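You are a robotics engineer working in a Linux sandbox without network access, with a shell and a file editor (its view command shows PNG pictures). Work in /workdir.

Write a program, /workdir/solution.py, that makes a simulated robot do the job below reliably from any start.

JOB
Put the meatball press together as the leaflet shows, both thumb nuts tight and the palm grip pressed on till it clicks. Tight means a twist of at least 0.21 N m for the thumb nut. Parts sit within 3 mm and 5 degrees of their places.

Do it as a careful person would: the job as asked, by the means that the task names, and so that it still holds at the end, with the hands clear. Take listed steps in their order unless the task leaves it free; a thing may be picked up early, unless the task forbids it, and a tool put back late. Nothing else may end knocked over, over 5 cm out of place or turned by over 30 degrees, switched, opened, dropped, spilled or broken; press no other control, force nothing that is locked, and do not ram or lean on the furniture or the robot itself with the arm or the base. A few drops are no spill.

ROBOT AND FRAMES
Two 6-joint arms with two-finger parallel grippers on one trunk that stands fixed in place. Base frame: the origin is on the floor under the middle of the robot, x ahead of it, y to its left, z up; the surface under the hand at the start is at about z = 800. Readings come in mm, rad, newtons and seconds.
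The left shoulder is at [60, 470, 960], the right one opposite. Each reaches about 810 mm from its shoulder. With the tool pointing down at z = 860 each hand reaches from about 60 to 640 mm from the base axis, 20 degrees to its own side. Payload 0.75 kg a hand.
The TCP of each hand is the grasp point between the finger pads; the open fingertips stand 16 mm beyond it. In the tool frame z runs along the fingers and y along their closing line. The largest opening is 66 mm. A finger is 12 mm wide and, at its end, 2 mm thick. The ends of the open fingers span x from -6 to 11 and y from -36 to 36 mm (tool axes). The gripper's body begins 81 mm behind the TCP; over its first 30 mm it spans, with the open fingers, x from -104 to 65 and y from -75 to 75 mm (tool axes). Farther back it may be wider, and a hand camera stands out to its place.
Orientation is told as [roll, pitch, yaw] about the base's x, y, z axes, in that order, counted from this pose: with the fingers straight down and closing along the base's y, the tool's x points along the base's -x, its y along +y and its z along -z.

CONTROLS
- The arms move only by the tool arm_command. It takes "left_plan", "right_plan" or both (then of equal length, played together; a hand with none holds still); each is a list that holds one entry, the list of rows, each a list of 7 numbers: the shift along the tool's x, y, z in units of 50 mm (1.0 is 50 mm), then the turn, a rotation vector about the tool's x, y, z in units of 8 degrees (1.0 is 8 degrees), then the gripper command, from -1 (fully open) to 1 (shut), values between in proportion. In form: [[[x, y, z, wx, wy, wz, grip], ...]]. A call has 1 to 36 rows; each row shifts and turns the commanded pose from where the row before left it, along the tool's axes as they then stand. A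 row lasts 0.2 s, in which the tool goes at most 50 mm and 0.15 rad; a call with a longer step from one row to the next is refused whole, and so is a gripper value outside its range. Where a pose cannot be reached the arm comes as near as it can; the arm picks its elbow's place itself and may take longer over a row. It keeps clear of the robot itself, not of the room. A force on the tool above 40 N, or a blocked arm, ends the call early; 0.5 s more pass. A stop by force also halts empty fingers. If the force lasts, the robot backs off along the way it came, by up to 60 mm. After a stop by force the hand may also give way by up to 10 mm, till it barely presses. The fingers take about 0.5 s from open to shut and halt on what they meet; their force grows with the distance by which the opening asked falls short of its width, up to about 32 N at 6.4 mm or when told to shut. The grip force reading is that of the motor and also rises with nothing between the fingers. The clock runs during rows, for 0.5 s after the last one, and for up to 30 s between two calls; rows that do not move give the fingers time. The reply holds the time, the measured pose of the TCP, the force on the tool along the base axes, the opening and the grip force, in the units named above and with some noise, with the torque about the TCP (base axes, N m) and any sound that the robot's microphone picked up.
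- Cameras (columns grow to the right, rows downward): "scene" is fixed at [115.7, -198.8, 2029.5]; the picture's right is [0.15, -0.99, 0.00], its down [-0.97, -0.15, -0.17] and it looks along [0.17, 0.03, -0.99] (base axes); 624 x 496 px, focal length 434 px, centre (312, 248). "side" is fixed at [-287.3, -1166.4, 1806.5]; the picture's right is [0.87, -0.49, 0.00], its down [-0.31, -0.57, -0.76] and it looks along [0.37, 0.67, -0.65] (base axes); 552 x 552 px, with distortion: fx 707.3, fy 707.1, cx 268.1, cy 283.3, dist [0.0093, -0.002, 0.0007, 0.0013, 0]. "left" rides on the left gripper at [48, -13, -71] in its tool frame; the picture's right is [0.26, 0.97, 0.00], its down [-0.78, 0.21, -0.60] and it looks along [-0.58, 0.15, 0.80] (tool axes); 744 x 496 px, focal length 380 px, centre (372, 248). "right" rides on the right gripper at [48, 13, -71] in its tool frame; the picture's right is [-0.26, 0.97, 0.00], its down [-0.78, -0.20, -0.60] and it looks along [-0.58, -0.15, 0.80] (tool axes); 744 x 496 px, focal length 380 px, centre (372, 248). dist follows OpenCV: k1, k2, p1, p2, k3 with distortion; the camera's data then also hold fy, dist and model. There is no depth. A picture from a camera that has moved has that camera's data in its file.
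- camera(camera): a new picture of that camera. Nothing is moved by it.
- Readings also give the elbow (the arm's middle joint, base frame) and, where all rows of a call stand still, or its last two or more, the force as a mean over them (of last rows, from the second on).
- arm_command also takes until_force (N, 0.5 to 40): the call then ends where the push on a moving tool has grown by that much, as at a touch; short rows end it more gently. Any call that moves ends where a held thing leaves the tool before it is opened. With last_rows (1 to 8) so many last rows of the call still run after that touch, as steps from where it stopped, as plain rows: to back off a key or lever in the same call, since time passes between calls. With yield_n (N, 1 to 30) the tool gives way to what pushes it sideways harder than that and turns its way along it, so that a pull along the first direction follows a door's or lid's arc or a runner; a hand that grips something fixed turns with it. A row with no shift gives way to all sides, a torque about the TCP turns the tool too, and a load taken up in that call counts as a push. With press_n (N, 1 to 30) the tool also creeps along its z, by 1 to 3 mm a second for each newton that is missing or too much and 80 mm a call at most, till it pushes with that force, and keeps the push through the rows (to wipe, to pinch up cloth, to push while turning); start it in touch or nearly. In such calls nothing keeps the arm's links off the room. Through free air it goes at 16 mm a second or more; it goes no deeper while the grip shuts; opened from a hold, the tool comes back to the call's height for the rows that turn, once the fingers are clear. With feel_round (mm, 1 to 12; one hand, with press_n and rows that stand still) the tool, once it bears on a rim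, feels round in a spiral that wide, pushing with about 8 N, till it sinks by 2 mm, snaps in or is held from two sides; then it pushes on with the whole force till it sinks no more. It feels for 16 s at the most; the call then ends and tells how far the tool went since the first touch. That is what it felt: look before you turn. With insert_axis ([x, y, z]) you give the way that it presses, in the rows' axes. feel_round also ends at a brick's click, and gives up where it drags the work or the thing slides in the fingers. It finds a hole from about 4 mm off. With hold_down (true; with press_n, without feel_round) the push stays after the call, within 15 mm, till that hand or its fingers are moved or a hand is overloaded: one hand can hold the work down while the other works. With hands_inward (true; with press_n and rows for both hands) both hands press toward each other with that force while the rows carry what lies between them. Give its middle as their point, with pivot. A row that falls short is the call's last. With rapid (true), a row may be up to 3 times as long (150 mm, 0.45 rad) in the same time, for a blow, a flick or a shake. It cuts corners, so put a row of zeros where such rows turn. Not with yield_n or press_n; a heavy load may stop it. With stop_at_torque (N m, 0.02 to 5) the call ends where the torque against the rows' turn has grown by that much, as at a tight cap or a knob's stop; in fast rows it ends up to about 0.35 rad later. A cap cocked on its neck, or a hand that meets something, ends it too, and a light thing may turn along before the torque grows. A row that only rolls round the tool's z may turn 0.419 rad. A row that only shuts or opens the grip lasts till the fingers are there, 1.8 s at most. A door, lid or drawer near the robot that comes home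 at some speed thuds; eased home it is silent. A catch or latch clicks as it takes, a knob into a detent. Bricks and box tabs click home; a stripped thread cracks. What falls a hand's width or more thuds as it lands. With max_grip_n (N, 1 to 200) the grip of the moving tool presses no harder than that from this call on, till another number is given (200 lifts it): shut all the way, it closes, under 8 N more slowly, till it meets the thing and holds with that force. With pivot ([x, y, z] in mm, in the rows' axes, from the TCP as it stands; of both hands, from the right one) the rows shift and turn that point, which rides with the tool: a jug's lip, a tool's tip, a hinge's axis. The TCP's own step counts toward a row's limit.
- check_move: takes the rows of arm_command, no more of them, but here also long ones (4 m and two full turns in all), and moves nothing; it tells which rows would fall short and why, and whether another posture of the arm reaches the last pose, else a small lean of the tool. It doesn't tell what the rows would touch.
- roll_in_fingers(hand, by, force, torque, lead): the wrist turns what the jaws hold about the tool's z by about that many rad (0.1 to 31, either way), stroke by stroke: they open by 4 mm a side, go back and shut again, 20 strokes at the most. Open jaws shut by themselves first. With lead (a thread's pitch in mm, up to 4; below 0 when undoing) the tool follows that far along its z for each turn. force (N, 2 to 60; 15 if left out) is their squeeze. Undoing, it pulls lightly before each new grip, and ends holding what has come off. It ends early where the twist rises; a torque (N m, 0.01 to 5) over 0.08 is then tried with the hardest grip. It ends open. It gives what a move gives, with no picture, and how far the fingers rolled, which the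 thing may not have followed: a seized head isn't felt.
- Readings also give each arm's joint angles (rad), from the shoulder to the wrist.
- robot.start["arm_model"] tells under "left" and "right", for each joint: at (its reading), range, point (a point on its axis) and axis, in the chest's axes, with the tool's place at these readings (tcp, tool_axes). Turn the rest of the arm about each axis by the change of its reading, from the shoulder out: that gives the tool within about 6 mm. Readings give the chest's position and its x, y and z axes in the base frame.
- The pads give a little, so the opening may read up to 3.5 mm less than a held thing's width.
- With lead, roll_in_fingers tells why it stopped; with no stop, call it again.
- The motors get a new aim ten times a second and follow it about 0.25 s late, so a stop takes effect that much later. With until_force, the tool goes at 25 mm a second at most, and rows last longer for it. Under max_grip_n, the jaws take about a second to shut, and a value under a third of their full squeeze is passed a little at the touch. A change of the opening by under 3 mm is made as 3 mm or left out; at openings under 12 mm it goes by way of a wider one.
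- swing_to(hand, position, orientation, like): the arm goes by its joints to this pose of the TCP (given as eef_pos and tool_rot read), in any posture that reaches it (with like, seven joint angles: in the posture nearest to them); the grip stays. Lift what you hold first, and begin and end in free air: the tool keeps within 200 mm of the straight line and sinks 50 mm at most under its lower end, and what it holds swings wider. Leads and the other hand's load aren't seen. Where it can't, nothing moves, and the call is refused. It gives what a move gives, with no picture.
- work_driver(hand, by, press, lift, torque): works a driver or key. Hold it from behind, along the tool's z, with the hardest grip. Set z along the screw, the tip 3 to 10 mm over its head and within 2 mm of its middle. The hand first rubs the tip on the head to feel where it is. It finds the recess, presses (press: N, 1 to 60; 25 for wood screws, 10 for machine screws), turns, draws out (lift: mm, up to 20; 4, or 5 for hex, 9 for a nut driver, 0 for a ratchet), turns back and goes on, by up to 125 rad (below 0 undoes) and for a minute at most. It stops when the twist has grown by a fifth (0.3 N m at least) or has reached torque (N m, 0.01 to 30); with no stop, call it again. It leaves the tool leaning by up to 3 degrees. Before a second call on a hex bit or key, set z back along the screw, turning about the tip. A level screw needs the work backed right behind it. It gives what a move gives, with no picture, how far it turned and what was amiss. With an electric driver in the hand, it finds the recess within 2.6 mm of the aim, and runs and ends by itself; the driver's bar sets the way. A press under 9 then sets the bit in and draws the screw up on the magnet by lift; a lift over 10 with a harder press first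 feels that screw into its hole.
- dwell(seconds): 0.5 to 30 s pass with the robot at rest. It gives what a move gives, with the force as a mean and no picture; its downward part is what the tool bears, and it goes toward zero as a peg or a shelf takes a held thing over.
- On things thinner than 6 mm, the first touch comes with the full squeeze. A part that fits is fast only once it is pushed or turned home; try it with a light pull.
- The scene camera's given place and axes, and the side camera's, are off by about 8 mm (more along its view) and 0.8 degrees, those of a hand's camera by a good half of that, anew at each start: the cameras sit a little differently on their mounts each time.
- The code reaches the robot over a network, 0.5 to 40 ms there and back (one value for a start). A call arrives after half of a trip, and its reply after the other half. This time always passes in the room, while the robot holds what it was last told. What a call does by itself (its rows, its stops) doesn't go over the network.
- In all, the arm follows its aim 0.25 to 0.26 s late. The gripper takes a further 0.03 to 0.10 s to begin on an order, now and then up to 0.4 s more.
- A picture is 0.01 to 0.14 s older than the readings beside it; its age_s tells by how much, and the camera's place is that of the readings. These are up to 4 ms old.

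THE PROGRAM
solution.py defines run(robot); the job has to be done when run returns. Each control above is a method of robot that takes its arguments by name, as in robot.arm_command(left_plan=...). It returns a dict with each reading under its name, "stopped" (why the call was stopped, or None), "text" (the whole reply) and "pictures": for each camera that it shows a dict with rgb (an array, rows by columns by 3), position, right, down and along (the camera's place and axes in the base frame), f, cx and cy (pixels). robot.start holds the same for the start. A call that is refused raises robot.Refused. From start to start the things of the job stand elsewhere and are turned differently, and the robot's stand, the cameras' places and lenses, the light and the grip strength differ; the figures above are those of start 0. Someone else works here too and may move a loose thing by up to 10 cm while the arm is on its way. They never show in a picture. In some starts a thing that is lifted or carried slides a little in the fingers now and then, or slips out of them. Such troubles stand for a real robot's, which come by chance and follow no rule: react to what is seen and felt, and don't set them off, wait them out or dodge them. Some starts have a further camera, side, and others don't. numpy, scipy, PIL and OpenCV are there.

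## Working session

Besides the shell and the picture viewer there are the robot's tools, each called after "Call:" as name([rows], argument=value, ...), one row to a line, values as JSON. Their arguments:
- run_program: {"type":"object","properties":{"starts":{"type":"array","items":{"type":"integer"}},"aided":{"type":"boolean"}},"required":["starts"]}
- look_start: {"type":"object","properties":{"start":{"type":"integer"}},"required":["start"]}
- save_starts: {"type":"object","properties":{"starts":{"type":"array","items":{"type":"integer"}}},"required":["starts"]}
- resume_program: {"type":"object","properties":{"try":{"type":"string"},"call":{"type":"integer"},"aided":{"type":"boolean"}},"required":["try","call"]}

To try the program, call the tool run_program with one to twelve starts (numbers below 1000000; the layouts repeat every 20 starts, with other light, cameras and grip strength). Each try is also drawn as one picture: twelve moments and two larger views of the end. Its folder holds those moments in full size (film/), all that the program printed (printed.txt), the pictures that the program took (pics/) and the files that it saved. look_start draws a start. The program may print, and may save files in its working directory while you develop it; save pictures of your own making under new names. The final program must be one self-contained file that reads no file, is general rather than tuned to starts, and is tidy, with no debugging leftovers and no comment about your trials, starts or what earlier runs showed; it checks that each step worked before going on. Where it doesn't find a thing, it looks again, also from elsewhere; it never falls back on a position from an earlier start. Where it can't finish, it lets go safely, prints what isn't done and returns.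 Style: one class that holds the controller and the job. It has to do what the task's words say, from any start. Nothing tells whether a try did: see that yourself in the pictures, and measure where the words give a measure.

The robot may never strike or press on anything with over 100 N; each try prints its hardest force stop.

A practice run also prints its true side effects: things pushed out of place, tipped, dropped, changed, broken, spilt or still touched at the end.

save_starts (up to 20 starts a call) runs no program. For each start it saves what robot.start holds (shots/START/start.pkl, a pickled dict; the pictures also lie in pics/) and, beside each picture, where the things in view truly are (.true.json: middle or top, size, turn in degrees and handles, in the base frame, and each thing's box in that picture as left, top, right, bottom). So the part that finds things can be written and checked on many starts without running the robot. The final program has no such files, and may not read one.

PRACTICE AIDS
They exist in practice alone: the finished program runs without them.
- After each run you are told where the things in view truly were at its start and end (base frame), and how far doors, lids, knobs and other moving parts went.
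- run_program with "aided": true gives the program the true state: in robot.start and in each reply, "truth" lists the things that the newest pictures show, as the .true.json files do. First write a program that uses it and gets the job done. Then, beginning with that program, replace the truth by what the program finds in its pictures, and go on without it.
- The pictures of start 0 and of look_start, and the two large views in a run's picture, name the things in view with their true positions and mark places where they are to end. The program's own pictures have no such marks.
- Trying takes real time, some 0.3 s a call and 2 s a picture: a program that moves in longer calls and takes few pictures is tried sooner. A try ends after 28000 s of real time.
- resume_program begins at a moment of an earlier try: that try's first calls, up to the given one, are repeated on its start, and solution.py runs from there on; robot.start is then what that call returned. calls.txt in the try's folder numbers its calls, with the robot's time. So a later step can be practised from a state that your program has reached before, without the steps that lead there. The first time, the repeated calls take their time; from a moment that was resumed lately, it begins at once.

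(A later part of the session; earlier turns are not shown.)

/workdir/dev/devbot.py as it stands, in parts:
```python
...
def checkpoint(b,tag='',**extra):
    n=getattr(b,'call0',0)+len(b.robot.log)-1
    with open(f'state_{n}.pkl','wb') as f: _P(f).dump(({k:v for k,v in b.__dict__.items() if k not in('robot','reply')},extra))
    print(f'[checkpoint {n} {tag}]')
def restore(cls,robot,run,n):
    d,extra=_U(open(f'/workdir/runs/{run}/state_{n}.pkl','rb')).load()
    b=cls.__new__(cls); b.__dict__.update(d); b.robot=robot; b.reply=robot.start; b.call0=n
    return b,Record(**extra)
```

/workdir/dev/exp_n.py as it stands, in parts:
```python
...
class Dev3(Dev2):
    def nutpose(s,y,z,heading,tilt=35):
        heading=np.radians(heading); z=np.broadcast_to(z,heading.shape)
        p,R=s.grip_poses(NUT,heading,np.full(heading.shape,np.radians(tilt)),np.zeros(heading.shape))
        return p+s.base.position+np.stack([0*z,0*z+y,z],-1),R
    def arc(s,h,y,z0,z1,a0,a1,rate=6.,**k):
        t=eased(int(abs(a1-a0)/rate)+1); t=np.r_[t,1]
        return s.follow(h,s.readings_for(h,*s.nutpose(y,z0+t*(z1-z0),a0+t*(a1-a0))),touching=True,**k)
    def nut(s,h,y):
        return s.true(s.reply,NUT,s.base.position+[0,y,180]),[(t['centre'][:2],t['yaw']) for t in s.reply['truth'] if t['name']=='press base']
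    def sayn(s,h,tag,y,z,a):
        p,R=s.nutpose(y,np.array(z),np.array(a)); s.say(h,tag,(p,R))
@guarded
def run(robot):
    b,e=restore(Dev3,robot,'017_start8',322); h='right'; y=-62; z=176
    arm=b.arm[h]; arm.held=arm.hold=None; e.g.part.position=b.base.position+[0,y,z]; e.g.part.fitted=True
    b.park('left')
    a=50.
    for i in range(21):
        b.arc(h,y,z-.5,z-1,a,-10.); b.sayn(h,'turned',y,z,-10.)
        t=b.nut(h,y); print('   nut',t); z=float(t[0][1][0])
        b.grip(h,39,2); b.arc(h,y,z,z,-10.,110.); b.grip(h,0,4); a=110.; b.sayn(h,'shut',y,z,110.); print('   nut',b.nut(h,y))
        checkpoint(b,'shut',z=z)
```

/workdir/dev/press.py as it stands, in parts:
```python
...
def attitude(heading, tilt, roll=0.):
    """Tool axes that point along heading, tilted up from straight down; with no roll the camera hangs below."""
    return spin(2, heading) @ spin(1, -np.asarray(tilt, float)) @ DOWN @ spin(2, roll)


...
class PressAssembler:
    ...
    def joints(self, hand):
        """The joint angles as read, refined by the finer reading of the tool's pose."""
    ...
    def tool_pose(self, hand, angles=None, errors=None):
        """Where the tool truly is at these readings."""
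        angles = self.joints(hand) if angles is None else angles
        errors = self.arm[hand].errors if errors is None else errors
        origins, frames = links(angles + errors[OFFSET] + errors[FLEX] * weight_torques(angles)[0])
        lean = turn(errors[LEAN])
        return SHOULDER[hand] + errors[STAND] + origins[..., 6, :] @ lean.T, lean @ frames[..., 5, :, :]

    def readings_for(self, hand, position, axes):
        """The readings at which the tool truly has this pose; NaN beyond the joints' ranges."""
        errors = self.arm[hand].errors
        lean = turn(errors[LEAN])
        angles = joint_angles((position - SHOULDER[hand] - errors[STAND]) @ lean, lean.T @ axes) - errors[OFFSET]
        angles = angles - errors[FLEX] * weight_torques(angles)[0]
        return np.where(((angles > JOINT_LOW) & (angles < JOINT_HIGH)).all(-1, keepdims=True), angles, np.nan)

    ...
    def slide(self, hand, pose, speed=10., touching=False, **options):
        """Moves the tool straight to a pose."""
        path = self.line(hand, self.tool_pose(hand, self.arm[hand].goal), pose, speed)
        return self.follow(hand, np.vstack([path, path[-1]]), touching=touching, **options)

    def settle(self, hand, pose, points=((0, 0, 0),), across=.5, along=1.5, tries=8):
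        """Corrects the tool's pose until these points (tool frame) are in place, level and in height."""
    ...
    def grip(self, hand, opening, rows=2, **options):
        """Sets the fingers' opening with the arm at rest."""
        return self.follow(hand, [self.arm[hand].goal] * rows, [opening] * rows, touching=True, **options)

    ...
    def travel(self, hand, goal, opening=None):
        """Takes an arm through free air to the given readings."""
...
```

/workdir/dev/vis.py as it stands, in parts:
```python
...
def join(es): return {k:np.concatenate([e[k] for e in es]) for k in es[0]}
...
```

Call:
resume_program(try="017_start8", call=322, aided=true)

```text
start 8: the program ran to its end; ended at 936 s after 85 calls; force stops 0; side effects: press bridge is still touched; press nut0 is still touched; picture: runs/019_start8/film.png
truly, at the start (base frame, mm): catch cup middle [398.0, 358.0, 827.0], turned -90.0 degrees; cradle plate middle [410.0, 217.0, 824.0], turned -90.0 degrees; brass die middle [398.0, -138.0, 822.0], turned -90.0 degrees; seal ring middle [398.0, -223.0, 819.0], turned -90.0 degrees; press barrel middle [380.0, -330.0, 838.0], turned -73.0 degrees; press plunger middle [326.0, -131.0, 863.0], turned -149.0 degrees; bridge bar middle [334.0, 217.0, 822.0], turned -90.0 degrees; short spacer middle [267.0, -10.0, 835.0], turned -118.0 degrees; long spacer middle [258.0, 179.0, 848.0], turned -22.0 degrees; short spacer middle [292.0, 368.0, 835.0], turned 88.0 degrees; long spacer middle [267.0, 131.0, 848.0], turned 136.0 degrees; thumb nut middle [318.0, -285.0, 816.0], turned -173.0 degrees; thumb nut middle [465.0, -222.0, 810.0], turned 168.0 degrees; palm grip middle [264.0, -267.0, 825.0], turned 174.0 degrees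; press base middle [348.0, 12.0, 902.0], turned -90.0 degrees; draining board middle [348.0, 12.0, 812.0], turned -90.0 degrees
truly, at the end (base frame, mm): catch cup middle [348.0, 10.0, 847.0], turned 26.0 degrees; cradle plate middle [348.0, 12.0, 888.0], turned -91.0 degrees; brass die middle [348.0, 11.0, 902.0], turned 140.0 degrees; seal ring middle [347.0, 11.0, 906.0], turned -78.0 degrees; press barrel middle [348.0, 10.0, 938.0], turned 6.0 degrees; press plunger middle [349.0, 10.0, 970.0], turned 176.0 degrees; bridge bar middle [349.0, 11.0, 973.0], turned -90.0 degrees; long spacer middle [349.0, 73.0, 928.0], turned -56.0 degrees; short spacer middle [348.0, -51.0, 855.0], turned -154.0 degrees; long spacer middle [348.0, -51.0, 928.0], turned 111.0 degrees; thumb nut middle [348.0, -51.0, 985.0], turned 148.0 degrees; thumb nut middle [465.0, -222.0, 810.0], turned 167.0 degrees; palm grip middle [264.0, -267.0, 825.0], turned 174.0 degrees; press base middle [348.0, 11.0, 902.0], turned -90.0 degrees; draining board middle [348.0, 12.0, 812.0], turned -90.0 degrees; light key middle [592.0, 22.0, 828.0], slid to -0.0 (shut 0.0, open 1.0)
truly, parts that move: light key slides from 0 (shut) to 1 (open) mm: -0 at the start, -0 to -0 on the way, -0 at the end
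4] M [0.32, 0.03, 0.18] w 27.8 30.3
   nut ((array([  0.00, -63.00, 177.00]), array([ 169.00,  184.00]), 0, 62.0), [([348.0, 11.0], -91.0)])
#69 884.8 shut err [ 0.86 -4.89  0.11] [ -0.36   1.13 -14.83] F [-3.6, -3.0, -0.6] M [0.15, -0.12, -0.2] w 28.9 29.9
   nut ((array([  0.00, -63.00, 177.00]), array([ 169.00,  184.00]), 0, 56.0), [([348.0, 11.0], -91.0)])
[checkpoint 391 shut]
#70 889.7 turned err [-4.69 -0.92 -0.64] [ 5.45 -5.24 18.95] F [1.1, -2.1, 0.3] M [0.31, 0.04, 0.21] w 28.9 30.0
   nut ((array([  0.00, -63.00, 176.00]), array([ 169.00,  184.00]), 0, -61.0), [([348.0, 11.0], -91.0)])
#73 897.4 shut err [ 0.89 -5.57  0.12] [ -2.22  -0.15 -18.97] F [-3.7, -1.9, -0.3] M [-0.02, -0.19, -0.21] w 27.8 30.0
   nut ((array([  0.00, -63.00, 176.00]), array([ 169.00,  184.00]), 0, -70.0), [([348.0, 11.0], -91.0)])
[checkpoint 395 shut]
#74 902.3 turned err [-16.34   1.52   0.11] [  3.32   2.78  13.81] F [-6.8, -8.9, 0.6] M [0.21, 0.17, 0.04] w 24.3 30.3
   nut ((array([  0.00, -63.00, 176.00]), array([ 169.00,  184.00]), 0, -108.0), [([348.0, 11.0], -91.0)])
#77 910.3 shut err [ 0.97 -6.02  1.84] [  4.06  -2.90 -14.62] F [-3.5, -3.1, -0.5] M [0.23, -0.3, -0.26] w 27.8 30.1
   nut ((array([  0.00, -63.00, 176.00]), array([ 169.00,  184.00]), 0, -108.0), [([348.0, 11.0], -91.0)])
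[checkpoint 399 shut]
  #78 STOPPED stopped in row 22 (right hand): the held thing left the tool; the commanded pose is now the measured one
  #78 TEXT ['stopped in row 22 (right hand): the held thing left the tool; the commanded pose is now the measured one']
#78 915.5 turned err [-23.58   5.19  -2.42] [-4.74 10.88 38.20] F [-0.9, -2.7, -0.8] M [0.11, -0.11, 0.06] w 0.0 21.3
   nut ((array([  0.00, -63.00, 176.00]), array([ 169.00,  184.00]), 0, -109.0), [([348.0, 11.0], -90.0)])
#81 923.1 shut err [ 0.23 -0.82 -1.85] [-3.54  4.82  6.04] F [-10.1, -10.1, 0.5] M [0.32, -0.26, -0.25] w 27.8 29.6
   nut ((array([  0.00, -63.00, 176.00]), array([ 169.00,  184.00]), 0, -108.0), [([348.0, 11.0], -90.0)])
[checkpoint 403 shut]
#82 928.0 turned err [-0.48 -0.87 -1.93] [-28.03   0.68  34.97] F [-5.7, -13.8, 0.5] M [0.02, -0.1, 0.49] w 28.9 29.8
   nut ((array([  0.00, -63.00, 176.00]), array([ 168.00,  184.00]), 0, 147.0), [([348.0, 11.0], -90.0)])
#85 936.3 shut err [-0.35 -0.59 -1.29] [ 0.77  6.08  8.84] F [-6.5, -7.1, -0.1] M [0.11, -0.15, -0.11] w 27.8 29.4
   nut ((array([  0.00, -63.00, 176.00]), array([ 168.00,  184.00]), 0, 148.0), [([348.0, 11.0], -90.0)])
[checkpoint 407 shut]
```

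```bash
cd /workdir/dev; cat ../runs/019_start8/printed.txt | cut -c1-160 | sed 's/array//g; s/\.00//g'
```

```text
#2 673.3 turned err [ 1.60 -0.77  1.07] [ 1.85 -8.68 -4.47] F [-3.9, -11.1, -0.2] M [0.34, -0.02, 0.19] w 27.8 27.1
   nut ((([  0, -63, 184]), ([ 176,  191]), 0, -152.0), [([348.0, 11.0], -90.0)])
#5 680.9 shut err [ 0.09 -0.88 -1.97] [-4.39  3.45 -0.36] F [-3.3, -2.9, 0.4] M [-0.16, -0.03, -0.03] w 28.6 30.0
   nut ((([  0, -63, 184]), ([ 176,  191]), 0, -153.0), [([348.0, 11.0], -90.0)])
[checkpoint 327 shut]
#6 685.8 turned err [-0.36 -0.96 -2.95] [ 0.75  1.61  7.61] F [-3.6, -9.3, -0.1] M [0.3, 0.1, 0.17] w 28.6 30.3
   nut ((([  0, -63, 183]), ([ 176,  191]), 0, 89.0), [([348.0, 11.0], -90.0)])
#9 693.9 shut err [ 0.13 -1.10 -2.06] [-6.62  4  6.57] F [-7.3, -6.7, 0.3] M [0.16, -0.25, -0.2] w 28.9 30.0
   nut ((([  0, -63, 183]), ([ 176,  191]), 0, 88.0), [([348.0, 11.0], -90.0)])
[checkpoint 331 shut]
#10 698.8 turned err [-0.50 -0.58 -2.52] [ 0.85 -0.32 -3.22] F [-4.2, -10.9, 0.1] M [0.33, -0.13, 0.17] w 28.9 30.2
   nut ((([  0, -63, 183]), ([ 175,  190]), 0, -33.0), [([348.0, 11.0], -90.0)])
#13 706.4 shut err [ 0.12 -1.57 -1.26] [-4.57  6.38  2.73] F [-7.4, -6.0, 0.1] M [0.07, -0.26, -0.14] w 27.8 29.8
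   nut ((([  0, -63, 183]), ([ 175,  190]), 0, -33.0), [([348.0, 11.0], -90.0)])
[checkpoint 335 shut]
#14 711.3 turned err [-1.04 -0.48 -1.86] [ 1.34 -1.49 -1.87] F [-3.9, -9.4, -0.3] M [0.4, -0.21, 0.14] w 27.8 30.1
   nut ((([  0, -63, 182]), ([ 175,  190]), 0, -154.0), [([349.0, 11.0], -90.0)])
#17 718.9 shut err [ 0.30 -2.08 -1.67] [-5.09  3.13  1.63] F [-6.7, -4.9, 0.0] M [0.08, -0.13, -0.11] w 28.9 29.7
   nut ((([  0, -63, 182]), ([ 175,  190]), 0, -154.0), [([348.0, 11.0], -90.0)])
[checkpoint 339 shut]
#18 723.9 turned err [-1.53 -0.62 -2.61] [ 0.22  1.74  4.96] F [-3.6, -10.2, -0.3] M [0.37, 0.01, 0.14] w 28.9 29.8
   nut ((([  0, -63, 182]), ([ 174,  189]), 0, 87.0), [([349.0, 11.0], -90.0)])
#21 731.9 shut err [ 0.50 -1.93 -1.46] [-7.32  1.86 -3.11] F [-5.0, -4.7, 0.9] M [-0.03, -0.1, -0.09] w 28.9 29.8
   nut ((([  0, -63, 182]), ([ 174,  189]), 0, 85.0), [([349.0, 11.0], -90.0)])
[checkpoint 343 shut]
#22 736.8 turned err [-1.52 -0.42 -2] [-2.15  0.01  0.57] F [-3.3, -9.2, -0.3] M [0.39, -0.07, 0.19] w 28.9 29.7
   nut ((([  0, -63, 182]), ([ 174,  189]), 0, -35.0), [([349.0, 11.0], -90.0)])
#25 744.5 shut err [ 0.24 -1.07 -2.16] [-3.56  6.08  1.86] F [-4.1, -3.3, -0.2] M [0.06, -0.18, -0.16] w 27.8 29.9
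   nut ((([  0, -63, 182]), ([ 174,  189]), 0, -35.0), [([349.0, 11.0], -90.0)])
[checkpoint 347 shut]
#26 749.4 turned err [-0.54 -0.62 -2.77] [-0.73  0.74 -4.11] F [-3.5, -9.8, 0.2] M [0.41, -0.23, 0.2] w 27.8 30.0
   nut ((([  0, -63, 181]), ([ 174,  189]), 0, -155.0), [([349.0, 11.0], -90.0)])
#29 757.0 shut err [ 0.32 -1.97 -2.28] [-6.84  4.09 -5.10] F [-4.8, -4.8, -0.4] M [0.08, -0.17, -0.14] w 28.9 30.2
   nut ((([  0, -63, 181]), ([ 174,  189]), 0, -157.0), [([349.0, 11.0], -90.0)])
[checkpoint 351 shut]
#30 762.0 turned err [-1.64 -0.46 -2.56] [-1.53  1.05  1.55] F [-2.7, -8.6, 0.5] M [0.41, -0.11, 0.19] w 28.9 30.1
   nut ((([  0, -63, 181]), ([ 173,  188]), 0, 84.0), [([349.0, 11.0], -90.0)])
#33 769.4 shut err [ 0.44 -2.25 -1.85] [-5.82  1.86 -0.65] F [-4.9, -3.3, 0.0] M [0.02, -0.13, -0.09] w 28.6 29.5
   nut ((([  0, -63, 181]), ([ 173,  188]), 0, 83.0), [([348.0, 11.0], -90.0)])
[checkpoint 355 shut]
#34 774.3 turned err [-1.92 -0.57 -2.21] [-3.24 -3.19  5.16] F [-1.7, -7.9, 0.0] M [0.33, -0.22, 0.17] w 28.6 30.1
   nut ((([  0, -63, 180]), ([ 173,  188]), 0, -38.0), [([348.0, 11.0], -90.0)])
#37 782.3 shut err [ 0.38 -2.05 -1.87] [-5.69  2.18 -2.61] F [-6.1, -5.7, -0.3] M [0.08, -0.21, -0.15] w 28.1 29.8
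   nut ((([  0, -63, 180]), ([ 173,  188]), 0, -38.0), [([348.0, 11.0], -90.0)])
[checkpoint 359 shut]
#38 787.2 turned err [-1.68 -0.58 -2.42] [ 2.92  1.97 -3.45] F [-1.2, -7.6, 0.0] M [0.5, 0.09, 0.16] w 28.1 29.7
   nut ((([  0, -63, 180]), ([ 172,  187]), 0, -156.0), [([348.0, 11.0], -90.0)])
#41 794.6 shut err [ 0.34 -2.60 -1.40] [-4.80  6.24 -5.58] F [-6.1, -4.5, -0.4] M [0.14, -0.2, -0.17] w 28.9 30.2
   nut ((([  0, -63, 180]), ([ 172,  187]), 0, -159.0), [([348.0, 11.0], -90.0)])
[checkpoint 363 shut]
#42 799.6 turned err [-2.37 -0.55 -1.86] [-1.81 -3.11 -0.57] F [-0.6, -7.5, -0.7] M [0.46, 0.08, 0.15] w 28.9 30.0
   nut ((([  0, -63, 179]), ([ 172,  187]), 0, 81.0), [([348.0, 11.0], -90.0)])
#45 807.4 shut err [ 0.78 -3.02 -1.48] [-0.17  2.02 -9.28] F [-3.7, -2.7, 0.7] M [0.08, -0.09, -0.14] w 27.8 29.7
   nut ((([  0, -63, 179]), ([ 172,  187]), 0, 76.0), [([348.0, 11.0], -90.0)])
[checkpoint 367 shut]
#46 812.3 turned err [-2.51 -0.64 -2.08] [ 1.44 -5.31  5.65] F [-1.4, -6.8, 0.4] M [0.43, -0.23, 0.2] w 27.8 29.7
   nut ((([  0, -63, 179]), ([ 171,  187]), 0, -44.0), [([348.0, 11.0], -90.0)])
#49 820.4 shut err [ 0.73 -3.61 -1.60] [-3.43  1.82 -5.44] F [-5.2, -2.4, 0.3] M [0.14, -0.18, -0.16] w 28.9 29.7
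   nut ((([  0, -63, 179]), ([ 171,  186]), 0, -47.0), [([348.0, 11.0], -90.0)])
[checkpoint 371 shut]
#50 825.3 turned err [-3.23 -0.68 -1.96] [ 2.82  0.41  3.97] F [-2.4, -6.6, 0.0] M [0.38, -0.06, 0.15] w 28.9 30.2
   nut ((([  0, -63, 179]), ([ 171,  186]), 0, -166.0), [([348.0, 11.0], -90.0)])
#53 833.3 shut err [ 0.93 -4.18 -1.19] [-5.98 -1.03 -4.49] F [-4.1, -4.6, -0.1] M [0.16, -0.19, -0.18] w 28.4 30.1
   nut ((([  0, -63, 179]), ([ 171,  186]), 0, -173.0), [([348.0, 11.0], -90.0)])
[checkpoint 375 shut]
#54 838.3 turned err [-4.13 -0.52 -1.94] [-0.67 -5.64 13.90] F [-1.0, -5.7, -0.1] M [0.29, 0.05, 0.14] w 28.1 30.0
   nut ((([  0, -63, 178]), ([ 171,  186]), 0, 67.0), [([348.0, 11.0], -90.0)])
#57 846.3 shut err [ 0.71 -3.57  0.04] [-3.58  1.64 -9.75] F [-3.0, -1.8, -0.1] M [0.06, -0.13, -0.13] w 28.6 30.4
   nut ((([  0, -63, 178]), ([ 171,  186]), 0, 64.0), [([348.0, 11.0], -90.0)])
[checkpoint 379 shut]
#58 851.2 turned err [-4.62 -0.56 -0.44] [ 3.73 -0.25 15.12] F [-1.5, -4.9, -0.2] M [0.27, 0.0, 0.19] w 27.8 30.1
   nut ((([  0, -63, 178]), ([ 170,  185]), 0, -48.0), [([348.0, 11.0], -91.0)])
#61 859.3 shut err [ 0.71 -4.17  0.04] [ -2.65   1.77 -12.34] F [-4.6, -2.2, -0.3] M [0.16, -0.16, -0.17] w 28.9 29.9
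   nut ((([  0, -63, 178]), ([ 170,  185]), 0, -53.0), [([348.0, 11.0], -91.0)])
[checkpoint 383 shut]
#62 864.2 turned err [-3.79 -0.87 -0.76] [ 7.28 -5.73  9.30] F [-1.1, -6.2, 1.3] M [0.36, -0.04, 0.19] w 28.9 30.1
   nut ((([  0, -63, 177]), ([ 170,  185]), 0, -172.0), [([348.0, 11.0], -91.0)])
#65 872.3 shut err [ 0.86 -4.81 -0.46] [-1.06 -0.02 -7.06] F [-4.7, -3.9, 0.4] M [0.18, -0.25, -0.18] w 27.8 29.8
   nut ((([  0, -63, 177]), ([ 170,  185]), 0, -180.0), [([348.0, 11.0], -91.0)])
[checkpoint 387 shut]
#66 877.2 turned err [-4.74 -0.89 -1.11] [ 4.76 -5.91 13.96] F [0.8, -3.0, 0.4] M [0.32, 0.03, 0.18] w 27.8 30.3
   nut ((([  0, -63, 177]), ([ 169,  184]), 0, 62.0), [([348.0, 11.0], -91.0)])
#69 884.8 shut err [ 0.86 -4.89  0.11] [ -0.36   1.13 -14.83] F [-3.6, -3.0, -0.6] M [0.15, -0.12, -0.2] w 28.9 29.9
   nut ((([  0, -63, 177]), ([ 169,  184]), 0, 56.0), [([348.0, 11.0], -91.0)])
[checkpoint 391 shut]
#70 889.7 turned err [-4.69 -0.92 -0.64] [ 5.45 -5.24 18.95] F [1.1, -2.1, 0.3] M [0.31, 0.04, 0.21] w 28.9 30.0
   nut ((([  0, -63, 176]), ([ 169,  184]), 0, -61.0), [([348.0, 11.0], -91.0)])
#73 897.4 shut err [ 0.89 -5.57  0.12] [ -2.22  -0.15 -18.97] F [-3.7, -1.9, -0.3] M [-0.02, -0.19, -0.21] w 27.8 30.0
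   nut ((([  0, -63, 176]), ([ 169,  184]), 0, -70.0), [([348.0, 11.0], -91.0)])
[checkpoint 395 shut]
#74 902.3 turned err [-16.34   1.52   0.11] [  3.32   2.78  13.81] F [-6.8, -8.9, 0.6] M [0.21, 0.17, 0.04] w 24.3 30.3
   nut ((([  0, -63, 176]), ([ 169,  184]), 0, -108.0), [([348.0, 11.0], -91.0)])
#77 910.3 shut err [ 0.97 -6.02  1.84] [  4.06  -2.90 -14.62] F [-3.5, -3.1, -0.5] M [0.23, -0.3, -0.26] w 27.8 30.1
   nut ((([  0, -63, 176]), ([ 169,  184]), 0, -108.0), [([348.0, 11.0], -91.0)])
[checkpoint 399 shut]
  #78 STOPPED stopped in row 22 (right hand): the held thing left the tool; the commanded pose is now the measured one
  #78 TEXT ['stopped in row 22 (right hand): the held thing left the tool; the commanded pose is now the measured one']
#78 915.5 turned err [-23.58   5.19  -2.42] [-4.74 10.88 38.20] F [-0.9, -2.7, -0.8] M [0.11, -0.11, 0.06] w 0.0 21.3
   nut ((([  0, -63, 176]), ([ 169,  184]), 0, -109.0), [([348.0, 11.0], -90.0)])
#81 923.1 shut err [ 0.23 -0.82 -1.85] [-3.54  4.82  6.04] F [-10.1, -10.1, 0.5] M [0.32, -0.26, -0.25] w 27.8 29.6
   nut ((([  0, -63, 176]), ([ 169,  184]), 0, -108.0), [([348.0, 11.0], -90.0)])
[checkpoint 403 shut]
#82 928.0 turned err [-0.48 -0.87 -1.93] [-28.03   0.68  34.97] F [-5.7, -13.8, 0.5] M [0.02, -0.1, 0.49] w 28.9 29.8
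   nut ((([  0, -63, 176]), ([ 168,  184]), 0, 147.0), [([348.0, 11.0], -90.0)])
#85 936.3 shut err [-0.35 -0.59 -1.29] [ 0.77  6.08  8.84] F [-6.5, -7.1, -0.1] M [0.11, -0.15, -0.11] w 27.8 29.4
   nut ((([  0, -63, 176]), ([ 168,  184]), 0, 148.0), [([348.0, 11.0], -90.0)])
[checkpoint 407 shut]
```

```bash
cd /workdir/dev; python3 - <<'E'
t=open('exp_n.py').read()
t=t[:t.index('@guarded')]
t+='''@guarded
def run(robot):
    b,e=restore(Dev3,robot,'019_start8',387); h='right'; y=-62; z=169.5
    arm=b.arm[h]
    b.grip(h,40,2); arm.goal=b.joints(h); a=110.
    for i in range(7):
        b.settle(h,b.nutpose(y,np.array(z),np.array(110.)),across=.8,along=1); b.grip(h,0,4); b.sayn(h,'shut',y,z,110.); print('   nut',b.nut(h,y))
        checkpoint(b,'shut',z=z)
        for a in np.arange(110.,0,-20):
            b.arc(h,y,z,z,a,a-20); b.sayn(h,f'at {a-20}',y,z,a-20); print('      nut',b.nut(h,y)[0][3],b.nut(h,y)[1])
        b.grip(h,40,2); b.arc(h,y,z,z,-10.,110.); arm.goal=b.joints(h)
'''
open('exp_n.py','w').write(t)
E
```

```text
(no output)
```

Call:
resume_program(try="019_start8", call=387, aided=true)

```text
start 8: the program ran to its end; ended at 939 s after 43 calls; force stops 0; side effects: press nut0 is still touched; picture: runs/020_start8/film.png
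truly, at the start (base frame, mm): catch cup middle [398.0, 358.0, 827.0], turned -90.0 degrees; cradle plate middle [410.0, 217.0, 824.0], turned -90.0 degrees; brass die middle [398.0, -138.0, 822.0], turned -90.0 degrees; seal ring middle [398.0, -223.0, 819.0], turned -90.0 degrees; press barrel middle [380.0, -330.0, 838.0], turned -73.0 degrees; press plunger middle [326.0, -131.0, 863.0], turned -149.0 degrees; bridge bar middle [334.0, 217.0, 822.0], turned -90.0 degrees; short spacer middle [267.0, -10.0, 835.0], turned -118.0 degrees; long spacer middle [258.0, 179.0, 848.0], turned -22.0 degrees; short spacer middle [292.0, 368.0, 835.0], turned 88.0 degrees; long spacer middle [267.0, 131.0, 848.0], turned 136.0 degrees; thumb nut middle [318.0, -285.0, 816.0], turned -173.0 degrees; thumb nut middle [465.0, -222.0, 810.0], turned 168.0 degrees; palm grip middle [264.0, -267.0, 825.0], turned 174.0 degrees; press base middle [348.0, 12.0, 902.0], turned -90.0 degrees; draining board middle [348.0, 12.0, 812.0], turned -90.0 degrees
truly, at the end (base frame, mm): catch cup middle [361.0, -3.0, 847.0], turned 13.0 degrees; cradle plate middle [362.0, -1.0, 888.0], turned -104.0 degrees; brass die middle [362.0, -2.0, 902.0], turned 127.0 degrees; seal ring middle [361.0, -2.0, 906.0], turned -91.0 degrees; press barrel middle [362.0, -3.0, 938.0], turned -8.0 degrees; press plunger middle [362.0, -3.0, 970.0], turned 163.0 degrees; bridge bar middle [362.0, -2.0, 973.0], turned -104.0 degrees; long spacer middle [377.0, 58.0, 928.0], turned -69.0 degrees; short spacer middle [348.0, -62.0, 855.0], turned -167.0 degrees; long spacer middle [347.0, -62.0, 928.0], turned 98.0 degrees; thumb nut middle [347.0, -62.0, 985.0], turned -119.0 degrees; thumb nut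 middle [465.0, -222.0, 810.0], turned 167.0 degrees; palm grip middle [264.0, -267.0, 825.0], turned 174.0 degrees; press base middle [362.0, -2.0, 902.0], turned -104.0 degrees; draining board middle [348.0, 12.0, 812.0], turned -90.0 degrees; light key middle [592.0, 22.0, 828.0], slid to -0.0 (shut 0.0, open 1.0)
truly, parts that move: light key slides from 0 (shut) to 1 (open) mm: -0 at the start, -0 to -0 on the way, -0 at the end
2 STOPPED stopped in row 4 (right hand): the held thing left the tool; the commanded pose is now the measured one
  #32 TEXT ['stopped in row 4 (right hand): the held thing left the tool; the commanded pose is now the measured one']
#32 923.1 at -10.0 err [18.51 -7.38  5.44] [  8.39 -30.17  54.70] F [2.9, 9.9, 3.1] M [-0.12, 0.12, -0.1] w 0.0 24.0
      nut -111.0 [([355.0, 5.0], -97.0)]
#39 934.5 shut err [-2.61 -0.11  0.12] [-6.96  3.86 -0.57] F [7.3, 6.8, -0.1] M [-0.09, 0.37, 0.24] w 27.5 30.3
   nut ((array([  0.00, -69.00, 176.00]), array([ 169.00,  184.00]), 0, -111.0), [([355.0, 4.0], -97.0)])
[checkpoint 426 shut]
#40 936.0 at 90.0 err [-0.76  3.88  0.06] [ 4.70 -3.31  3.17] F [11.7, 14.4, -0.4] M [-0.01, 0.2, 0.14] w 25.4 30.6
      nut -111.0 [([355.0, 4.0], -97.0)]
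#41 937.6 at 70.0 err [ 3.26  3.05  0.72] [  4.41 -25.90  15.33] F [14.8, 17.8, -0.3] M [0.05, 0.12, 0.32] w 23.2 30.2
      nut -117.0 [([360.0, 0.0], -102.0)]
  #42 STOPPED stopped in row 4 (right hand): the held thing left the tool; the commanded pose is now the measured one
  #42 TEXT ['stopped in row 4 (right hand): the held thing left the tool; the commanded pose is now the measured one']
#42 939.1 at 50.0 err [ 0.29  3.20  9.03] [ 23.36 -13.32  79.09] F [-2.5, -2.4, -3.0] M [0.15, -0.2, -0.01] w 0.0 23.4
      nut -119.0 [([362.0, -2.0], -104.0)]
Traceback (most recent call last):
  File "/workdir/dev/devbot.py", line 26, in run
    try: f(t)
         ~^^^
  File "/workdir/dev/exp_n.py", line 23, in run
    b.arc(h,y,z,z,a,a-20); b.sayn(h,f'at {a-20}',y,z,a-20); print('      nut',b.nut(h,y)[0][3],b.nut(h,y)[1])
    ~~~~~^^^^^^^^^^^^^^^^
  File "/workdir/dev/exp_n.py", line 9, in arc
    return s.follow(h,s.readings_for(h,*s.nutpose(y,z0+t*(z1-z0),a0+t*(a1-a0))),touching=True,**k)
           ~~~~~~~~^^^^^^^^^^^^^^^^^^^^^^^^^^^^^^^^^^^^^^^^^^^^^^^^^^^^^^^^^^^^^^^^^^^^^^^^^^^^^^^
  File "/workdir/dev/press.py", line 324, in follow
    self.reply = self.robot.arm_command(**{hand + '_plan': [rows[first:last].tolist()]}, **options)
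                 ~~~~~~~~~~~~~~~~~~~~~~^^^^^^^^^^^^^^^^^^^^^^^^^^^^^^^^^^^^^^^^^^^^^^^^^^^^^^^^^^^^
  File "/workdir/dev/devbot.py", line 11, in f
    r=getattr(s.r,k)(**a); s.log.append((k,a,r)); s.note(r)
Refused: row 1 steps farther than a row can; nothing moved
```

```bash
cd /workdir/dev; cat ../runs/020_start8/printed.txt | sed 's/array//g; s/\.00//g' | perl -0pe 's/\n      nut/ nut/g' | cut -c1-190
```

```text
bash: perl: command not found
```

```bash
cd /workdir/dev; cat > pr.py <<'E'
import sys,re
t=open(f'/workdir/runs/{sys.argv[1]}/printed.txt').read().replace('array','').replace('.00','').replace('\n      nut',' nut')
t=re.sub(r'\[ +','[',t); t=re.sub(r'(?<=\S)  +',' ',t)
print('\n'.join(l[:200] for l in t.split('\n') if 'TEXT' not in l or 'heard' in l))
E
python3 pr.py 020_start8 | head -44
```

```text
#7 879.4 shut err [-0.68 -0.29 0.71] [0.45 1.52 5.35] F [-8.4, -6.3, -1.1] M [0.08, -0.3, -0.14] w 27.8 30.5
   nut ((([0, -63, 177]), ([170, 185]), 0, -180.0), [([348.0, 11.0], -91.0)])
[checkpoint 394 shut]
#8 881.0 at 90.0 err [-0.13 -0.16 0.52] [-5.16 1.49 6.51] F [7.2, 6.6, 0.7] M [0.03, 0.17, 0.11] w 27.8 30.5 nut 161.0 [([348.0, 11.0], -91.0)]
#9 882.5 at 70.0 err [0.12 -0.41 0.54] [-0.41 -0.78 -1.64] F [6.6, 7.5, -0.3] M [-0.16, 0.33, 0.14] w 27.8 30.0 nut 140.0 [([348.0, 11.0], -91.0)]
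#10 884.1 at 50.0 err [0.33 -0.52 0.33] [0.30 2.55 -4.52] F [-3.7, -6.8, -0.1] M [0.19, 0.15, 0.01] w 27.8 30.2 nut 120.0 [([348.0, 11.0], -91.0)]
#11 885.6 at 30.0 err [0.45 -0.66 0.25] [-2.19 5.57 -10.13] F [-4.3, -8.1, 1.0] M [0.27, 0.11, 0.09] w 27.8 30.6 nut 100.0 [([348.0, 11.0], -91.0)]
#12 887.1 at 10.0 err [0.66 -1.16 0.11] [1.43 0.83 -3.14] F [-3.8, -9.8, 0.4] M [0.4, 0.12, 0.09] w 27.8 30.4 nut 81.0 [([348.0, 11.0], -91.0)]
#13 888.7 at -10.0 err [0.71 -1.11 0.04] [1.37 0.99 -4.61] F [-4.3, -11.7, 0.7] M [0.42, 0.03, 0.12] w 27.8 29.6 nut 60.0 [([348.0, 11.0], -91.0)]
#16 896.2 shut err [-0.59 0.27 0.28] [-0.58 6.90 5.79] F [-9.1, -7.5, 0.1] M [0.15, -0.22, -0.17] w 28.9 30.2
   nut ((([0, -63, 177]), ([169, 184]), 0, 59.0), [([348.0, 11.0], -91.0)])
[checkpoint 403 shut]
#17 897.7 at 90.0 err [-0.11 0.14 0.22] [6.24 2.52 -7.85] F [11.0, 11.1, 0.5] M [-0.08, 0.41, 0.13] w 28.9 30.1 nut 38.0 [([348.0, 11.0], -91.0)]
#18 899.3 at 70.0 err [0.42 0.26 0.16] [6.95 -0.35 -3.44] F [9.1, 9.6, -0.4] M [-0.08, 0.34, 0.05] w 28.9 30.0 nut 19.0 [([348.0, 11.0], -91.0)]
#19 900.8 at 50.0 err [0.60 -0.09 -0.07] [2.95 0.94 -7.59] F [-2.3, -6.5, -1.9] M [0.43, 0.05, 0.01] w 28.9 29.9 nut -2.0 [([348.0, 11.0], -91.0)]
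#20 902.3 at 30.0 err [1.07 -0.65 -0.13] [1.89 1.17 -8.24] F [-3.6, -8.8, 0.1] M [0.42, 0.08, 0.12] w 28.9 29.7 nut -22.0 [([348.0, 11.0], -91.0)]
#21 903.9 at 10.0 err [1.23 -1 -0.07] [4.76 -1.17 -10.42] F [-2.6, -9.2, -0.6] M [0.45, 0.02, 0.13] w 28.9 29.7 nut -42.0 [([348.0, 11.0], -91.0)]
#22 905.4 at -10.0 err [1.09 -1.34 -0.33] [0.83 -5.24 -4.25] F [-3.1, -11.7, -0.1] M [0.4, -0.01, 0.18] w 28.9 29.8 nut -61.0 [([348.0, 11.0], -91.0)]
#26 914.0 shut err [-1.22 1.46 0.58] [7.62 3.75 9.10] F [-1.9, -2.2, 2.6] M [-0.18, -0.05, 0.01] w 28.1 30.1
   nut ((([0, -63, 176]), ([169, 184]), 0, -64.0), [([348.0, 11.0], -91.0)])
[checkpoint 413 shut]
#27 915.5 at 90.0 err [-0.55 1.50 0.64] [2.43 -1.38 2.43] F [9.9, 10.5, -0.3] M [-0.01, 0.3, 0.21] w 28.1 30.6 nut -85.0 [([348.0, 11.0], -91.0)]
#28 917.0 at 70.0 err [0.28 1.55 0.60] [0.35 -21.86 22.90] F [11.4, 11.7, -1.7] M [-0.02, 0.29, 0.46] w 28.1 29.8 nut -102.0 [([348.0, 11.0], -91.0)]
#29 918.6 at 50.0 err [3.56 0.58 0.73] [6.94 -10.22 8.33] F [0.7, -1.2, -0.5] M [0.38, -0.08, 0.15] w 27.8 29.9 nut -108.0 [([352.0, 8.0], -94.0)]
#30 920.1 at 30.0 err [8.33 -1.07 0.78] [4.42 -15.52 -2.53] F [5.1, -0.9, -0.4] M [0.36, -0.06, 0.26] w 26.2 29.8 nut -110.0 [([355.0, 6.0], -97.0)]
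#31 921.7 at 10.0 err [12.94 -3.78 1.29] [-1 -16.91 -7.90] F [5.4, -3.0, 0.5] M [0.36, -0.05, 0.32] w 22.4 29.7 nut -111.0 [([354.0, 5.0], -97.0)]
  #32 STOPPED stopped in row 4 (right hand): the held thing left the tool; the commanded pose is now the measured one
#32 923.1 at -10.0 err [18.51 -7.38 5.44] [8.39 -30.17 54.70] F [2.9, 9.9, 3.1] M [-0.12, 0.12, -0.1] w 0.0 24.0 nut -111.0 [([355.0, 5.0], -97.0)]
#39 934.5 shut err [-2.61 -0.11 0.12] [-6.96 3.86 -0.57] F [7.3, 6.8, -0.1] M [-0.09, 0.37, 0.24] w 27.5 30.3
   nut ((([0, -69, 176]), ([169, 184]), 0, -111.0), [([355.0, 4.0], -97.0)])
[checkpoint 426 shut]
#40 936.0 at 90.0 err [-0.76 3.88 0.06] [4.70 -3.31 3.17] F [11.7, 14.4, -0.4] M [-0.01, 0.2, 0.14] w 25.4 30.6 nut -111.0 [([355.0, 4.0], -97.0)]
#41 937.6 at 70.0 err [3.26 3.05 0.72] [4.41 -25.90 15.33] F [14.8, 17.8, -0.3] M [0.05, 0.12, 0.32] w 23.2 30.2 nut -117.0 [([360.0, 0.0], -102.0)]
  #42 STOPPED stopped in row 4 (right hand): the held thing left the tool; the commanded pose is now the measured one
#42 939.1 at 50.0 err [0.29 3.20 9.03] [23.36 -13.32 79.09] F [-2.5, -2.4, -3.0] M [0.15, -0.2, -0.01] w 0.0 23.4 nut -119.0 [([362.0, -2.0], -104.0)]
Traceback (most recent call last):
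  File "/workdir/dev/devbot.py", line 26, in run
    try: f(t)
         ~^^^
  File "/workdir/dev/exp_n.py", line 23, in run
    b.arc(h,y,z,z,a,a-20); b.sayn(h,f'at {a-20}',y,z,a-20); print(' nut',b.nut(h,y)[0][3],b.nut(h,y)[1])
    ~~~~~^^^^^^^^^^^^^^^^
  File "/workdir/dev/exp_n.py", line 9, in arc
    return s.follow(h,s.readings_for(h,*s.nutpose(y,z0+t*(z1-z0),a0+t*(a1-a0))),touching=True,**k)
```

```bash
cd /workdir/dev; python3 - <<'E'
t=open('exp_n.py').read()
t=t[:t.index('@guarded')]
t+='''@guarded
def run(robot):
    b,e=restore(Dev3,robot,'020_start8',403); h='right'; y=-62; z=169.5
    arm=b.arm[h]
    R=attitude(np.radians(-30),np.radians(40)); p=b.base.position+[-42,72,20]-R@[3,0,16]
    b.travel('left',b.readings_for('left',p+25*UP,R),0); b.slide('left',(p-25*UP,R),5,touching=True); b.say('left','pressing',(p,R))
    b.arc(h,y,z,z,110.,-10.); b.grip(h,42,2); b.arc(h,y,z,z,-10.,110.); arm.goal=b.joints(h)
    for i in range(2):
        b.settle(h,b.nutpose(y,np.array(z),np.array(110.)),across=.8,along=1); b.grip(h,0,4); b.sayn(h,'shut',y,z,110.); print('   nut',b.nut(h,y))
        checkpoint(b,'shut',z=z)
        for a in np.arange(110.,30,-4):
            if not b.arc(h,y,z,z,a,a-4): return
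            b.sayn(h,f'at {a-4}',y,z,a-4); print('      nut',b.nut(h,y)[0][3],b.nut(h,y)[1])
            if np.linalg.norm(b.tool_pose(h)[0]-b.nutpose(y,np.array(z),np.array(a-4))[0])>5: break
        b.grip(h,42,2); b.arc(h,y,z,z,a-4,110.); arm.goal=b.joints(h)
'''
open('exp_n.py','w').write(t)
E
```

```text
(no output)
```

Call:
resume_program(try="020_start8", call=403, aided=true)

```text
start 8: the program ran to its end; ended at 956 s after 40 calls; force stops 1, the hardest at 40 N; side effects: none; picture: runs/021_start8/film.png
truly, at the start (base frame, mm): catch cup middle [398.0, 358.0, 827.0], turned -90.0 degrees; cradle plate middle [410.0, 217.0, 824.0], turned -90.0 degrees; brass die middle [398.0, -138.0, 822.0], turned -90.0 degrees; seal ring middle [398.0, -223.0, 819.0], turned -90.0 degrees; press barrel middle [380.0, -330.0, 838.0], turned -73.0 degrees; press plunger middle [326.0, -131.0, 863.0], turned -149.0 degrees; bridge bar middle [334.0, 217.0, 822.0], turned -90.0 degrees; short spacer middle [267.0, -10.0, 835.0], turned -118.0 degrees; long spacer middle [258.0, 179.0, 848.0], turned -22.0 degrees; short spacer middle [292.0, 368.0, 835.0], turned 88.0 degrees; long spacer middle [267.0, 131.0, 848.0], turned 136.0 degrees; thumb nut middle [318.0, -285.0, 816.0], turned -173.0 degrees; thumb nut middle [465.0, -222.0, 810.0], turned 168.0 degrees; palm grip middle [264.0, -267.0, 825.0], turned 174.0 degrees; press base middle [348.0, 12.0, 902.0], turned -90.0 degrees; draining board middle [348.0, 12.0, 812.0], turned -90.0 degrees
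truly, at the end (base frame, mm): catch cup middle [357.0, 2.0, 847.0], turned 18.0 degrees; cradle plate middle [357.0, 4.0, 888.0], turned -99.0 degrees; brass die middle [356.0, 3.0, 902.0], turned 131.0 degrees; seal ring middle [356.0, 3.0, 906.0], turned -87.0 degrees; press barrel middle [357.0, 3.0, 938.0], turned -3.0 degrees; press plunger middle [357.0, 3.0, 970.0], turned 167.0 degrees; bridge bar middle [357.0, 3.0, 973.0], turned -99.0 degrees; short spacer middle [367.0, 64.0, 855.0], turned -99.0 degrees; long spacer middle [367.0, 64.0, 928.0], turned -64.0 degrees; short spacer middle [348.0, -59.0, 855.0], turned -162.0 degrees; long spacer middle [348.0, -58.0, 928.0], turned 103.0 degrees; thumb nut middle [348.0, -59.0, 985.0], turned -112.0 degrees; thumb nut middle [465.0, -222.0, 810.0], turned 167.0 degrees; palm grip middle [264.0, -267.0, 825.0], turned 174.0 degrees; draining board middle [348.0, 12.0, 812.0], turned -90.0 degrees; press base middle [357.0, 3.0, 902.0], turned -99.0 degrees
 TEXT ['stops so far: 1, the hardest at 40 N']
#28 943.0 shut err [-1.41  0.26 -0.10] [-1.50 10.52 10.96] F [-5.8, -7.7, 0.6] M [-0.06, 0.12, 0.13] w 27.8 30.3
   nut ((array([  0.00, -67.00, 176.00]), array([ 169.00,  184.00]), 0, -107.0), [([353.0, 7.0], -95.0)])
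[checkpoint 431 shut]
  #29 TEXT ['stops so far: 1, the hardest at 40 N']
#29 944.0 at 106.0 err [-1.69  0.55 -0.16] [ 2.41 -9.83 20.56] F [10.2, 8.7, -0.2] M [-0.08, 0.3, 0.34] w 27.8 29.6
      nut -107.0 [([353.0, 7.0], -95.0)]
  #30 TEXT ['stops so far: 1, the hardest at 40 N']
#30 944.9 at 102.0 err [-1.70  0.82 -0.21] [  3.95 -11.11  27.53] F [9.6, 9.6, 0.0] M [-0.05, 0.22, 0.4] w 27.5 30.4
      nut -107.0 [([353.0, 7.0], -95.0)]
  #31 TEXT ['stops so far: 1, the hardest at 40 N']
#31 946.0 at 98.0 err [-1.24  1.79  0.06] [  6.07 -11.86  20.51] F [10.4, 11.0, -1.3] M [0.05, 0.22, 0.36] w 27.3 29.4
      nut -108.0 [([353.0, 7.0], -95.0)]
  #32 TEXT ['stops so far: 1, the hardest at 40 N']
#32 947.0 at 94.0 err [-0.65  2.93  0.15] [ 9.68 -4.69 11.57] F [12.6, 14.9, -1.6] M [0.0, 0.23, 0.25] w 26.7 29.9
      nut -108.0 [([353.0, 7.0], -95.0)]
  #33 TEXT ['stops so far: 1, the hardest at 40 N']
#33 947.9 at 90.0 err [-0.01  3.85 -0.08] [ 8.54 -7.12 15.38] F [14.0, 16.6, -2.6] M [0.07, 0.21, 0.29] w 26.5 29.6
      nut -108.0 [([353.0, 7.0], -95.0)]
  #34 TEXT ['stops so far: 1, the hardest at 40 N']
#34 948.9 at 86.0 err [ 0.63  4.66 -0.16] [ 11.22 -13.46  15.53] F [14.6, 17.7, -2.9] M [0.07, 0.27, 0.33] w 25.9 30.1
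      nut -108.0 [([353.0, 7.0], -95.0)]
  #35 TEXT ['stops so far: 1, the hardest at 40 N']
#35 949.8 at 82.0 err [ 1.46  3.35 -0.01] [  7.54 -17.72   7.33] F [12.6, 16.2, -4.9] M [0.0, -0.04, 0.25] w 25.9 30.1
      nut -110.0 [([355.0, 5.0], -97.0)]
  #36 TEXT ['stops so far: 1, the hardest at 40 N']
#36 950.8 at 78.0 err [ 2.14  3.78 -0.11] [  3.70 -18.16  19.91] F [14.2, 16.7, -3.8] M [0.05, 0.38, 0.49] w 25.9 29.7
      nut -110.0 [([356.0, 4.0], -97.0)]
  #37 TEXT ['stops so far: 1, the hardest at 40 N']
#37 951.8 at 74.0 err [ 3.14  3.74  0.19] [  5.48 -14.11   8.78] F [15.4, 18.4, -3.6] M [0.07, 0.28, 0.35] w 25.4 29.9
      nut -112.0 [([357.0, 4.0], -98.0)]
  #38 TEXT ['stops so far: 1, the hardest at 40 N']
#38 952.7 at 70.0 err [ 3.98  3.38  0.13] [  3.77 -19.77   9.46] F [14.6, 16.9, -3.0] M [0.01, 0.25, 0.39] w 25.1 29.8
      nut -112.0 [([357.0, 3.0], -99.0)]
  #39 TEXT ['stops so far: 1, the hardest at 40 N']
  #40 TEXT ['stops so far: 1, the hardest at 40 N']
```

```bash
cd /workdir/dev; python3 pr.py 021_start8
```

```text
  #2 STOPPED stopped in row 9 (left hand): the force on the tool passed its limit at 40 N (the readings are from after the stop); the commanded pose is now the measured one
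#2 906.2 pressing err [2.58 -7.64 4] [-30.59 -36.93 -10.92] F [2.2, -1.6, -0.5] M [-0.09, 0.14, -0.23] w 0.3 1.0
#7 919.9 shut err [-0.85 0.99 -0.16] [4.85 -0.47 6.45] F [-9.2, -9.2, 0.0] M [-0.01, -0.2, -0.12] w 28.4 31.0
   nut ((([0, -63, 176]), ([169, 184]), 0, -63.0), [([348.0, 11.0], -90.0)])
[checkpoint 410 shut]
#8 920.9 at 106.0 err [-0.81 1.21 -0.18] [5.42 3.90 9.84] F [9.0, 9.0, -0.1] M [-0.06, 0.25, 0.18] w 28.1 29.7 nut -68.0 [([348.0, 11.0], -90.0)]
#9 921.9 at 102.0 err [-0.67 1.24 -0.22] [-1.88 1.85 4.18] F [10.9, 11.1, 0.6] M [-0.13, 0.26, 0.26] w 28.1 30.4 nut -72.0 [([348.0, 11.0], -90.0)]
#10 922.8 at 98.0 err [-0.55 1.34 -0.18] [0.49 0.60 16.66] F [9.6, 9.7, 0.1] M [-0.03, 0.27, 0.25] w 28.1 30.2 nut -75.0 [([348.0, 11.0], -90.0)]
#11 923.8 at 94.0 err [-0.26 1.46 -0.27] [-0.24 0.89 14.41] F [9.7, 9.6, 0.3] M [0.0, 0.33, 0.29] w 28.1 30.2 nut -80.0 [([348.0, 11.0], -90.0)]
#12 924.7 at 90.0 err [-0.21 1.41 -0.34] [-1.48 1.78 11.99] F [8.3, 9.6, 0.3] M [-0.01, 0.37, 0.32] w 28.1 30.0 nut -84.0 [([348.0, 11.0], -90.0)]
#13 925.6 at 86.0 err [-0.03 1.26 -0.26] [-2.72 -1.82 14.95] F [9.7, 9.8, 0.4] M [0.02, 0.36, 0.31] w 28.1 30.0 nut -88.0 [([348.0, 11.0], -90.0)]
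#14 926.6 at 82.0 err [0.07 1.18 -0.32] [1.36 -11.58 16.31] F [10.7, 11.6, -0.7] M [0.02, 0.38, 0.36] w 28.1 29.7 nut -91.0 [([348.0, 11.0], -90.0)]
#15 927.5 at 78.0 err [0.07 1.19 -0.06] [1.93 -12.30 21.69] F [10.1, 11.6, -1.1] M [-0.02, 0.36, 0.41] w 28.1 30.2 nut -95.0 [([348.0, 11.0], -90.0)]
#16 928.6 at 74.0 err [0.14 1.07 -0.23] [0.22 -17.47 25.36] F [8.3, 9.7, -0.7] M [0.1, 0.19, 0.44] w 28.1 30.4 nut -98.0 [([348.0, 11.0], -90.0)]
#17 929.5 at 70.0 err [0.35 1.28 -0.23] [-3.12 -17.87 32.83] F [10.4, 11.9, 1.5] M [-0.06, 0.2, 0.48] w 28.1 29.9 nut -102.0 [([348.0, 11.0], -90.0)]
#18 930.4 at 66.0 err [0.76 2.14 -0.32] [-6.37 -18.91 31.28] F [11.3, 13.9, -0.2] M [-0.04, 0.18, 0.43] w 28.4 30.3 nut -102.0 [([348.0, 11.0], -90.0)]
#19 931.4 at 62.0 err [1.50 2.96 -0.42] [-4.61 -22.15 32.38] F [12.9, 16.5, -1.2] M [0.01, 0.24, 0.47] w 28.6 29.6 nut -102.0 [([348.0, 11.0], -91.0)]
#20 932.3 at 58.0 err [2.06 3.05 -0.30] [-0.04 -17.64 30.16] F [12.9, 19.0, -2.1] M [-0.01, 0.1, 0.26] w 28.4 30.0 nut -103.0 [([348.0, 11.0], -91.0)]
#21 933.5 at 54.0 err [3.40 2.84 -0.01] [8.47 -10.20 7.40] F [13.0, 17.0, -4.3] M [0.42, -0.02, 0.18] w 27.8 30.4 nut -103.0 [([349.0, 10.0], -91.0)]
#22 934.4 at 50.0 err [4 1.36 -0.06] [3.63 -10.31 5.73] F [2.2, -0.8, -3.4] M [0.48, -0.05, 0.22] w 27.5 30.0 nut -106.0 [([351.0, 8.0], -93.0)]
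#23 935.4 at 46.0 err [4.48 1.37 0] [-3.06 -13.34 7.40] F [3.1, -0.3, -1.0] M [0.45, 0.0, 0.32] w 27.3 30.5 nut -106.0 [([351.0, 8.0], -94.0)]
#24 936.3 at 42.0 err [5.64 0.23 -0.27] [-7.14 -10.22 12.12] F [2.5, -2.7, 0.6] M [0.48, -0.03, 0.35] w 27.3 29.2 nut -107.0 [([353.0, 7.0], -95.0)]
#28 943.0 shut err [-1.41 0.26 -0.10] [-1.50 10.52 10.96] F [-5.8, -7.7, 0.6] M [-0.06, 0.12, 0.13] w 27.8 30.3
   nut ((([0, -67, 176]), ([169, 184]), 0, -107.0), [([353.0, 7.0], -95.0)])
[checkpoint 431 shut]
#29 944.0 at 106.0 err [-1.69 0.55 -0.16] [2.41 -9.83 20.56] F [10.2, 8.7, -0.2] M [-0.08, 0.3, 0.34] w 27.8 29.6 nut -107.0 [([353.0, 7.0], -95.0)]
#30 944.9 at 102.0 err [-1.70 0.82 -0.21] [3.95 -11.11 27.53] F [9.6, 9.6, 0.0] M [-0.05, 0.22, 0.4] w 27.5 30.4 nut -107.0 [([353.0, 7.0], -95.0)]
#31 946.0 at 98.0 err [-1.24 1.79 0.06] [6.07 -11.86 20.51] F [10.4, 11.0, -1.3] M [0.05, 0.22, 0.36] w 27.3 29.4 nut -108.0 [([353.0, 7.0], -95.0)]
#32 947.0 at 94.0 err [-0.65 2.93 0.15] [9.68 -4.69 11.57] F [12.6, 14.9, -1.6] M [0.0, 0.23, 0.25] w 26.7 29.9 nut -108.0 [([353.0, 7.0], -95.0)]
#33 947.9 at 90.0 err [-0.01 3.85 -0.08] [8.54 -7.12 15.38] F [14.0, 16.6, -2.6] M [0.07, 0.21, 0.29] w 26.5 29.6 nut -108.0 [([353.0, 7.0], -95.0)]
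#34 948.9 at 86.0 err [0.63 4.66 -0.16] [11.22 -13.46 15.53] F [14.6, 17.7, -2.9] M [0.07, 0.27, 0.33] w 25.9 30.1 nut -108.0 [([353.0, 7.0], -95.0)]
#35 949.8 at 82.0 err [1.46 3.35 -0.01] [7.54 -17.72 7.33] F [12.6, 16.2, -4.9] M [0.0, -0.04, 0.25] w 25.9 30.1 nut -110.0 [([355.0, 5.0], -97.0)]
#36 950.8 at 78.0 err [2.14 3.78 -0.11] [3.70 -18.16 19.91] F [14.2, 16.7, -3.8] M [0.05, 0.38, 0.49] w 25.9 29.7 nut -110.0 [([356.0, 4.0], -97.0)]
#37 951.8 at 74.0 err [3.14 3.74 0.19] [5.48 -14.11 8.78] F [15.4, 18.4, -3.6] M [0.07, 0.28, 0.35] w 25.4 29.9 nut -112.0 [([357.0, 4.0], -98.0)]
#38 952.7 at 70.0 err [3.98 3.38 0.13] [3.77 -19.77 9.46] F [14.6, 16.9, -3.0] M [0.01, 0.25, 0.39] w 25.1 29.8 nut -112.0 [([357.0, 3.0], -99.0)]
```

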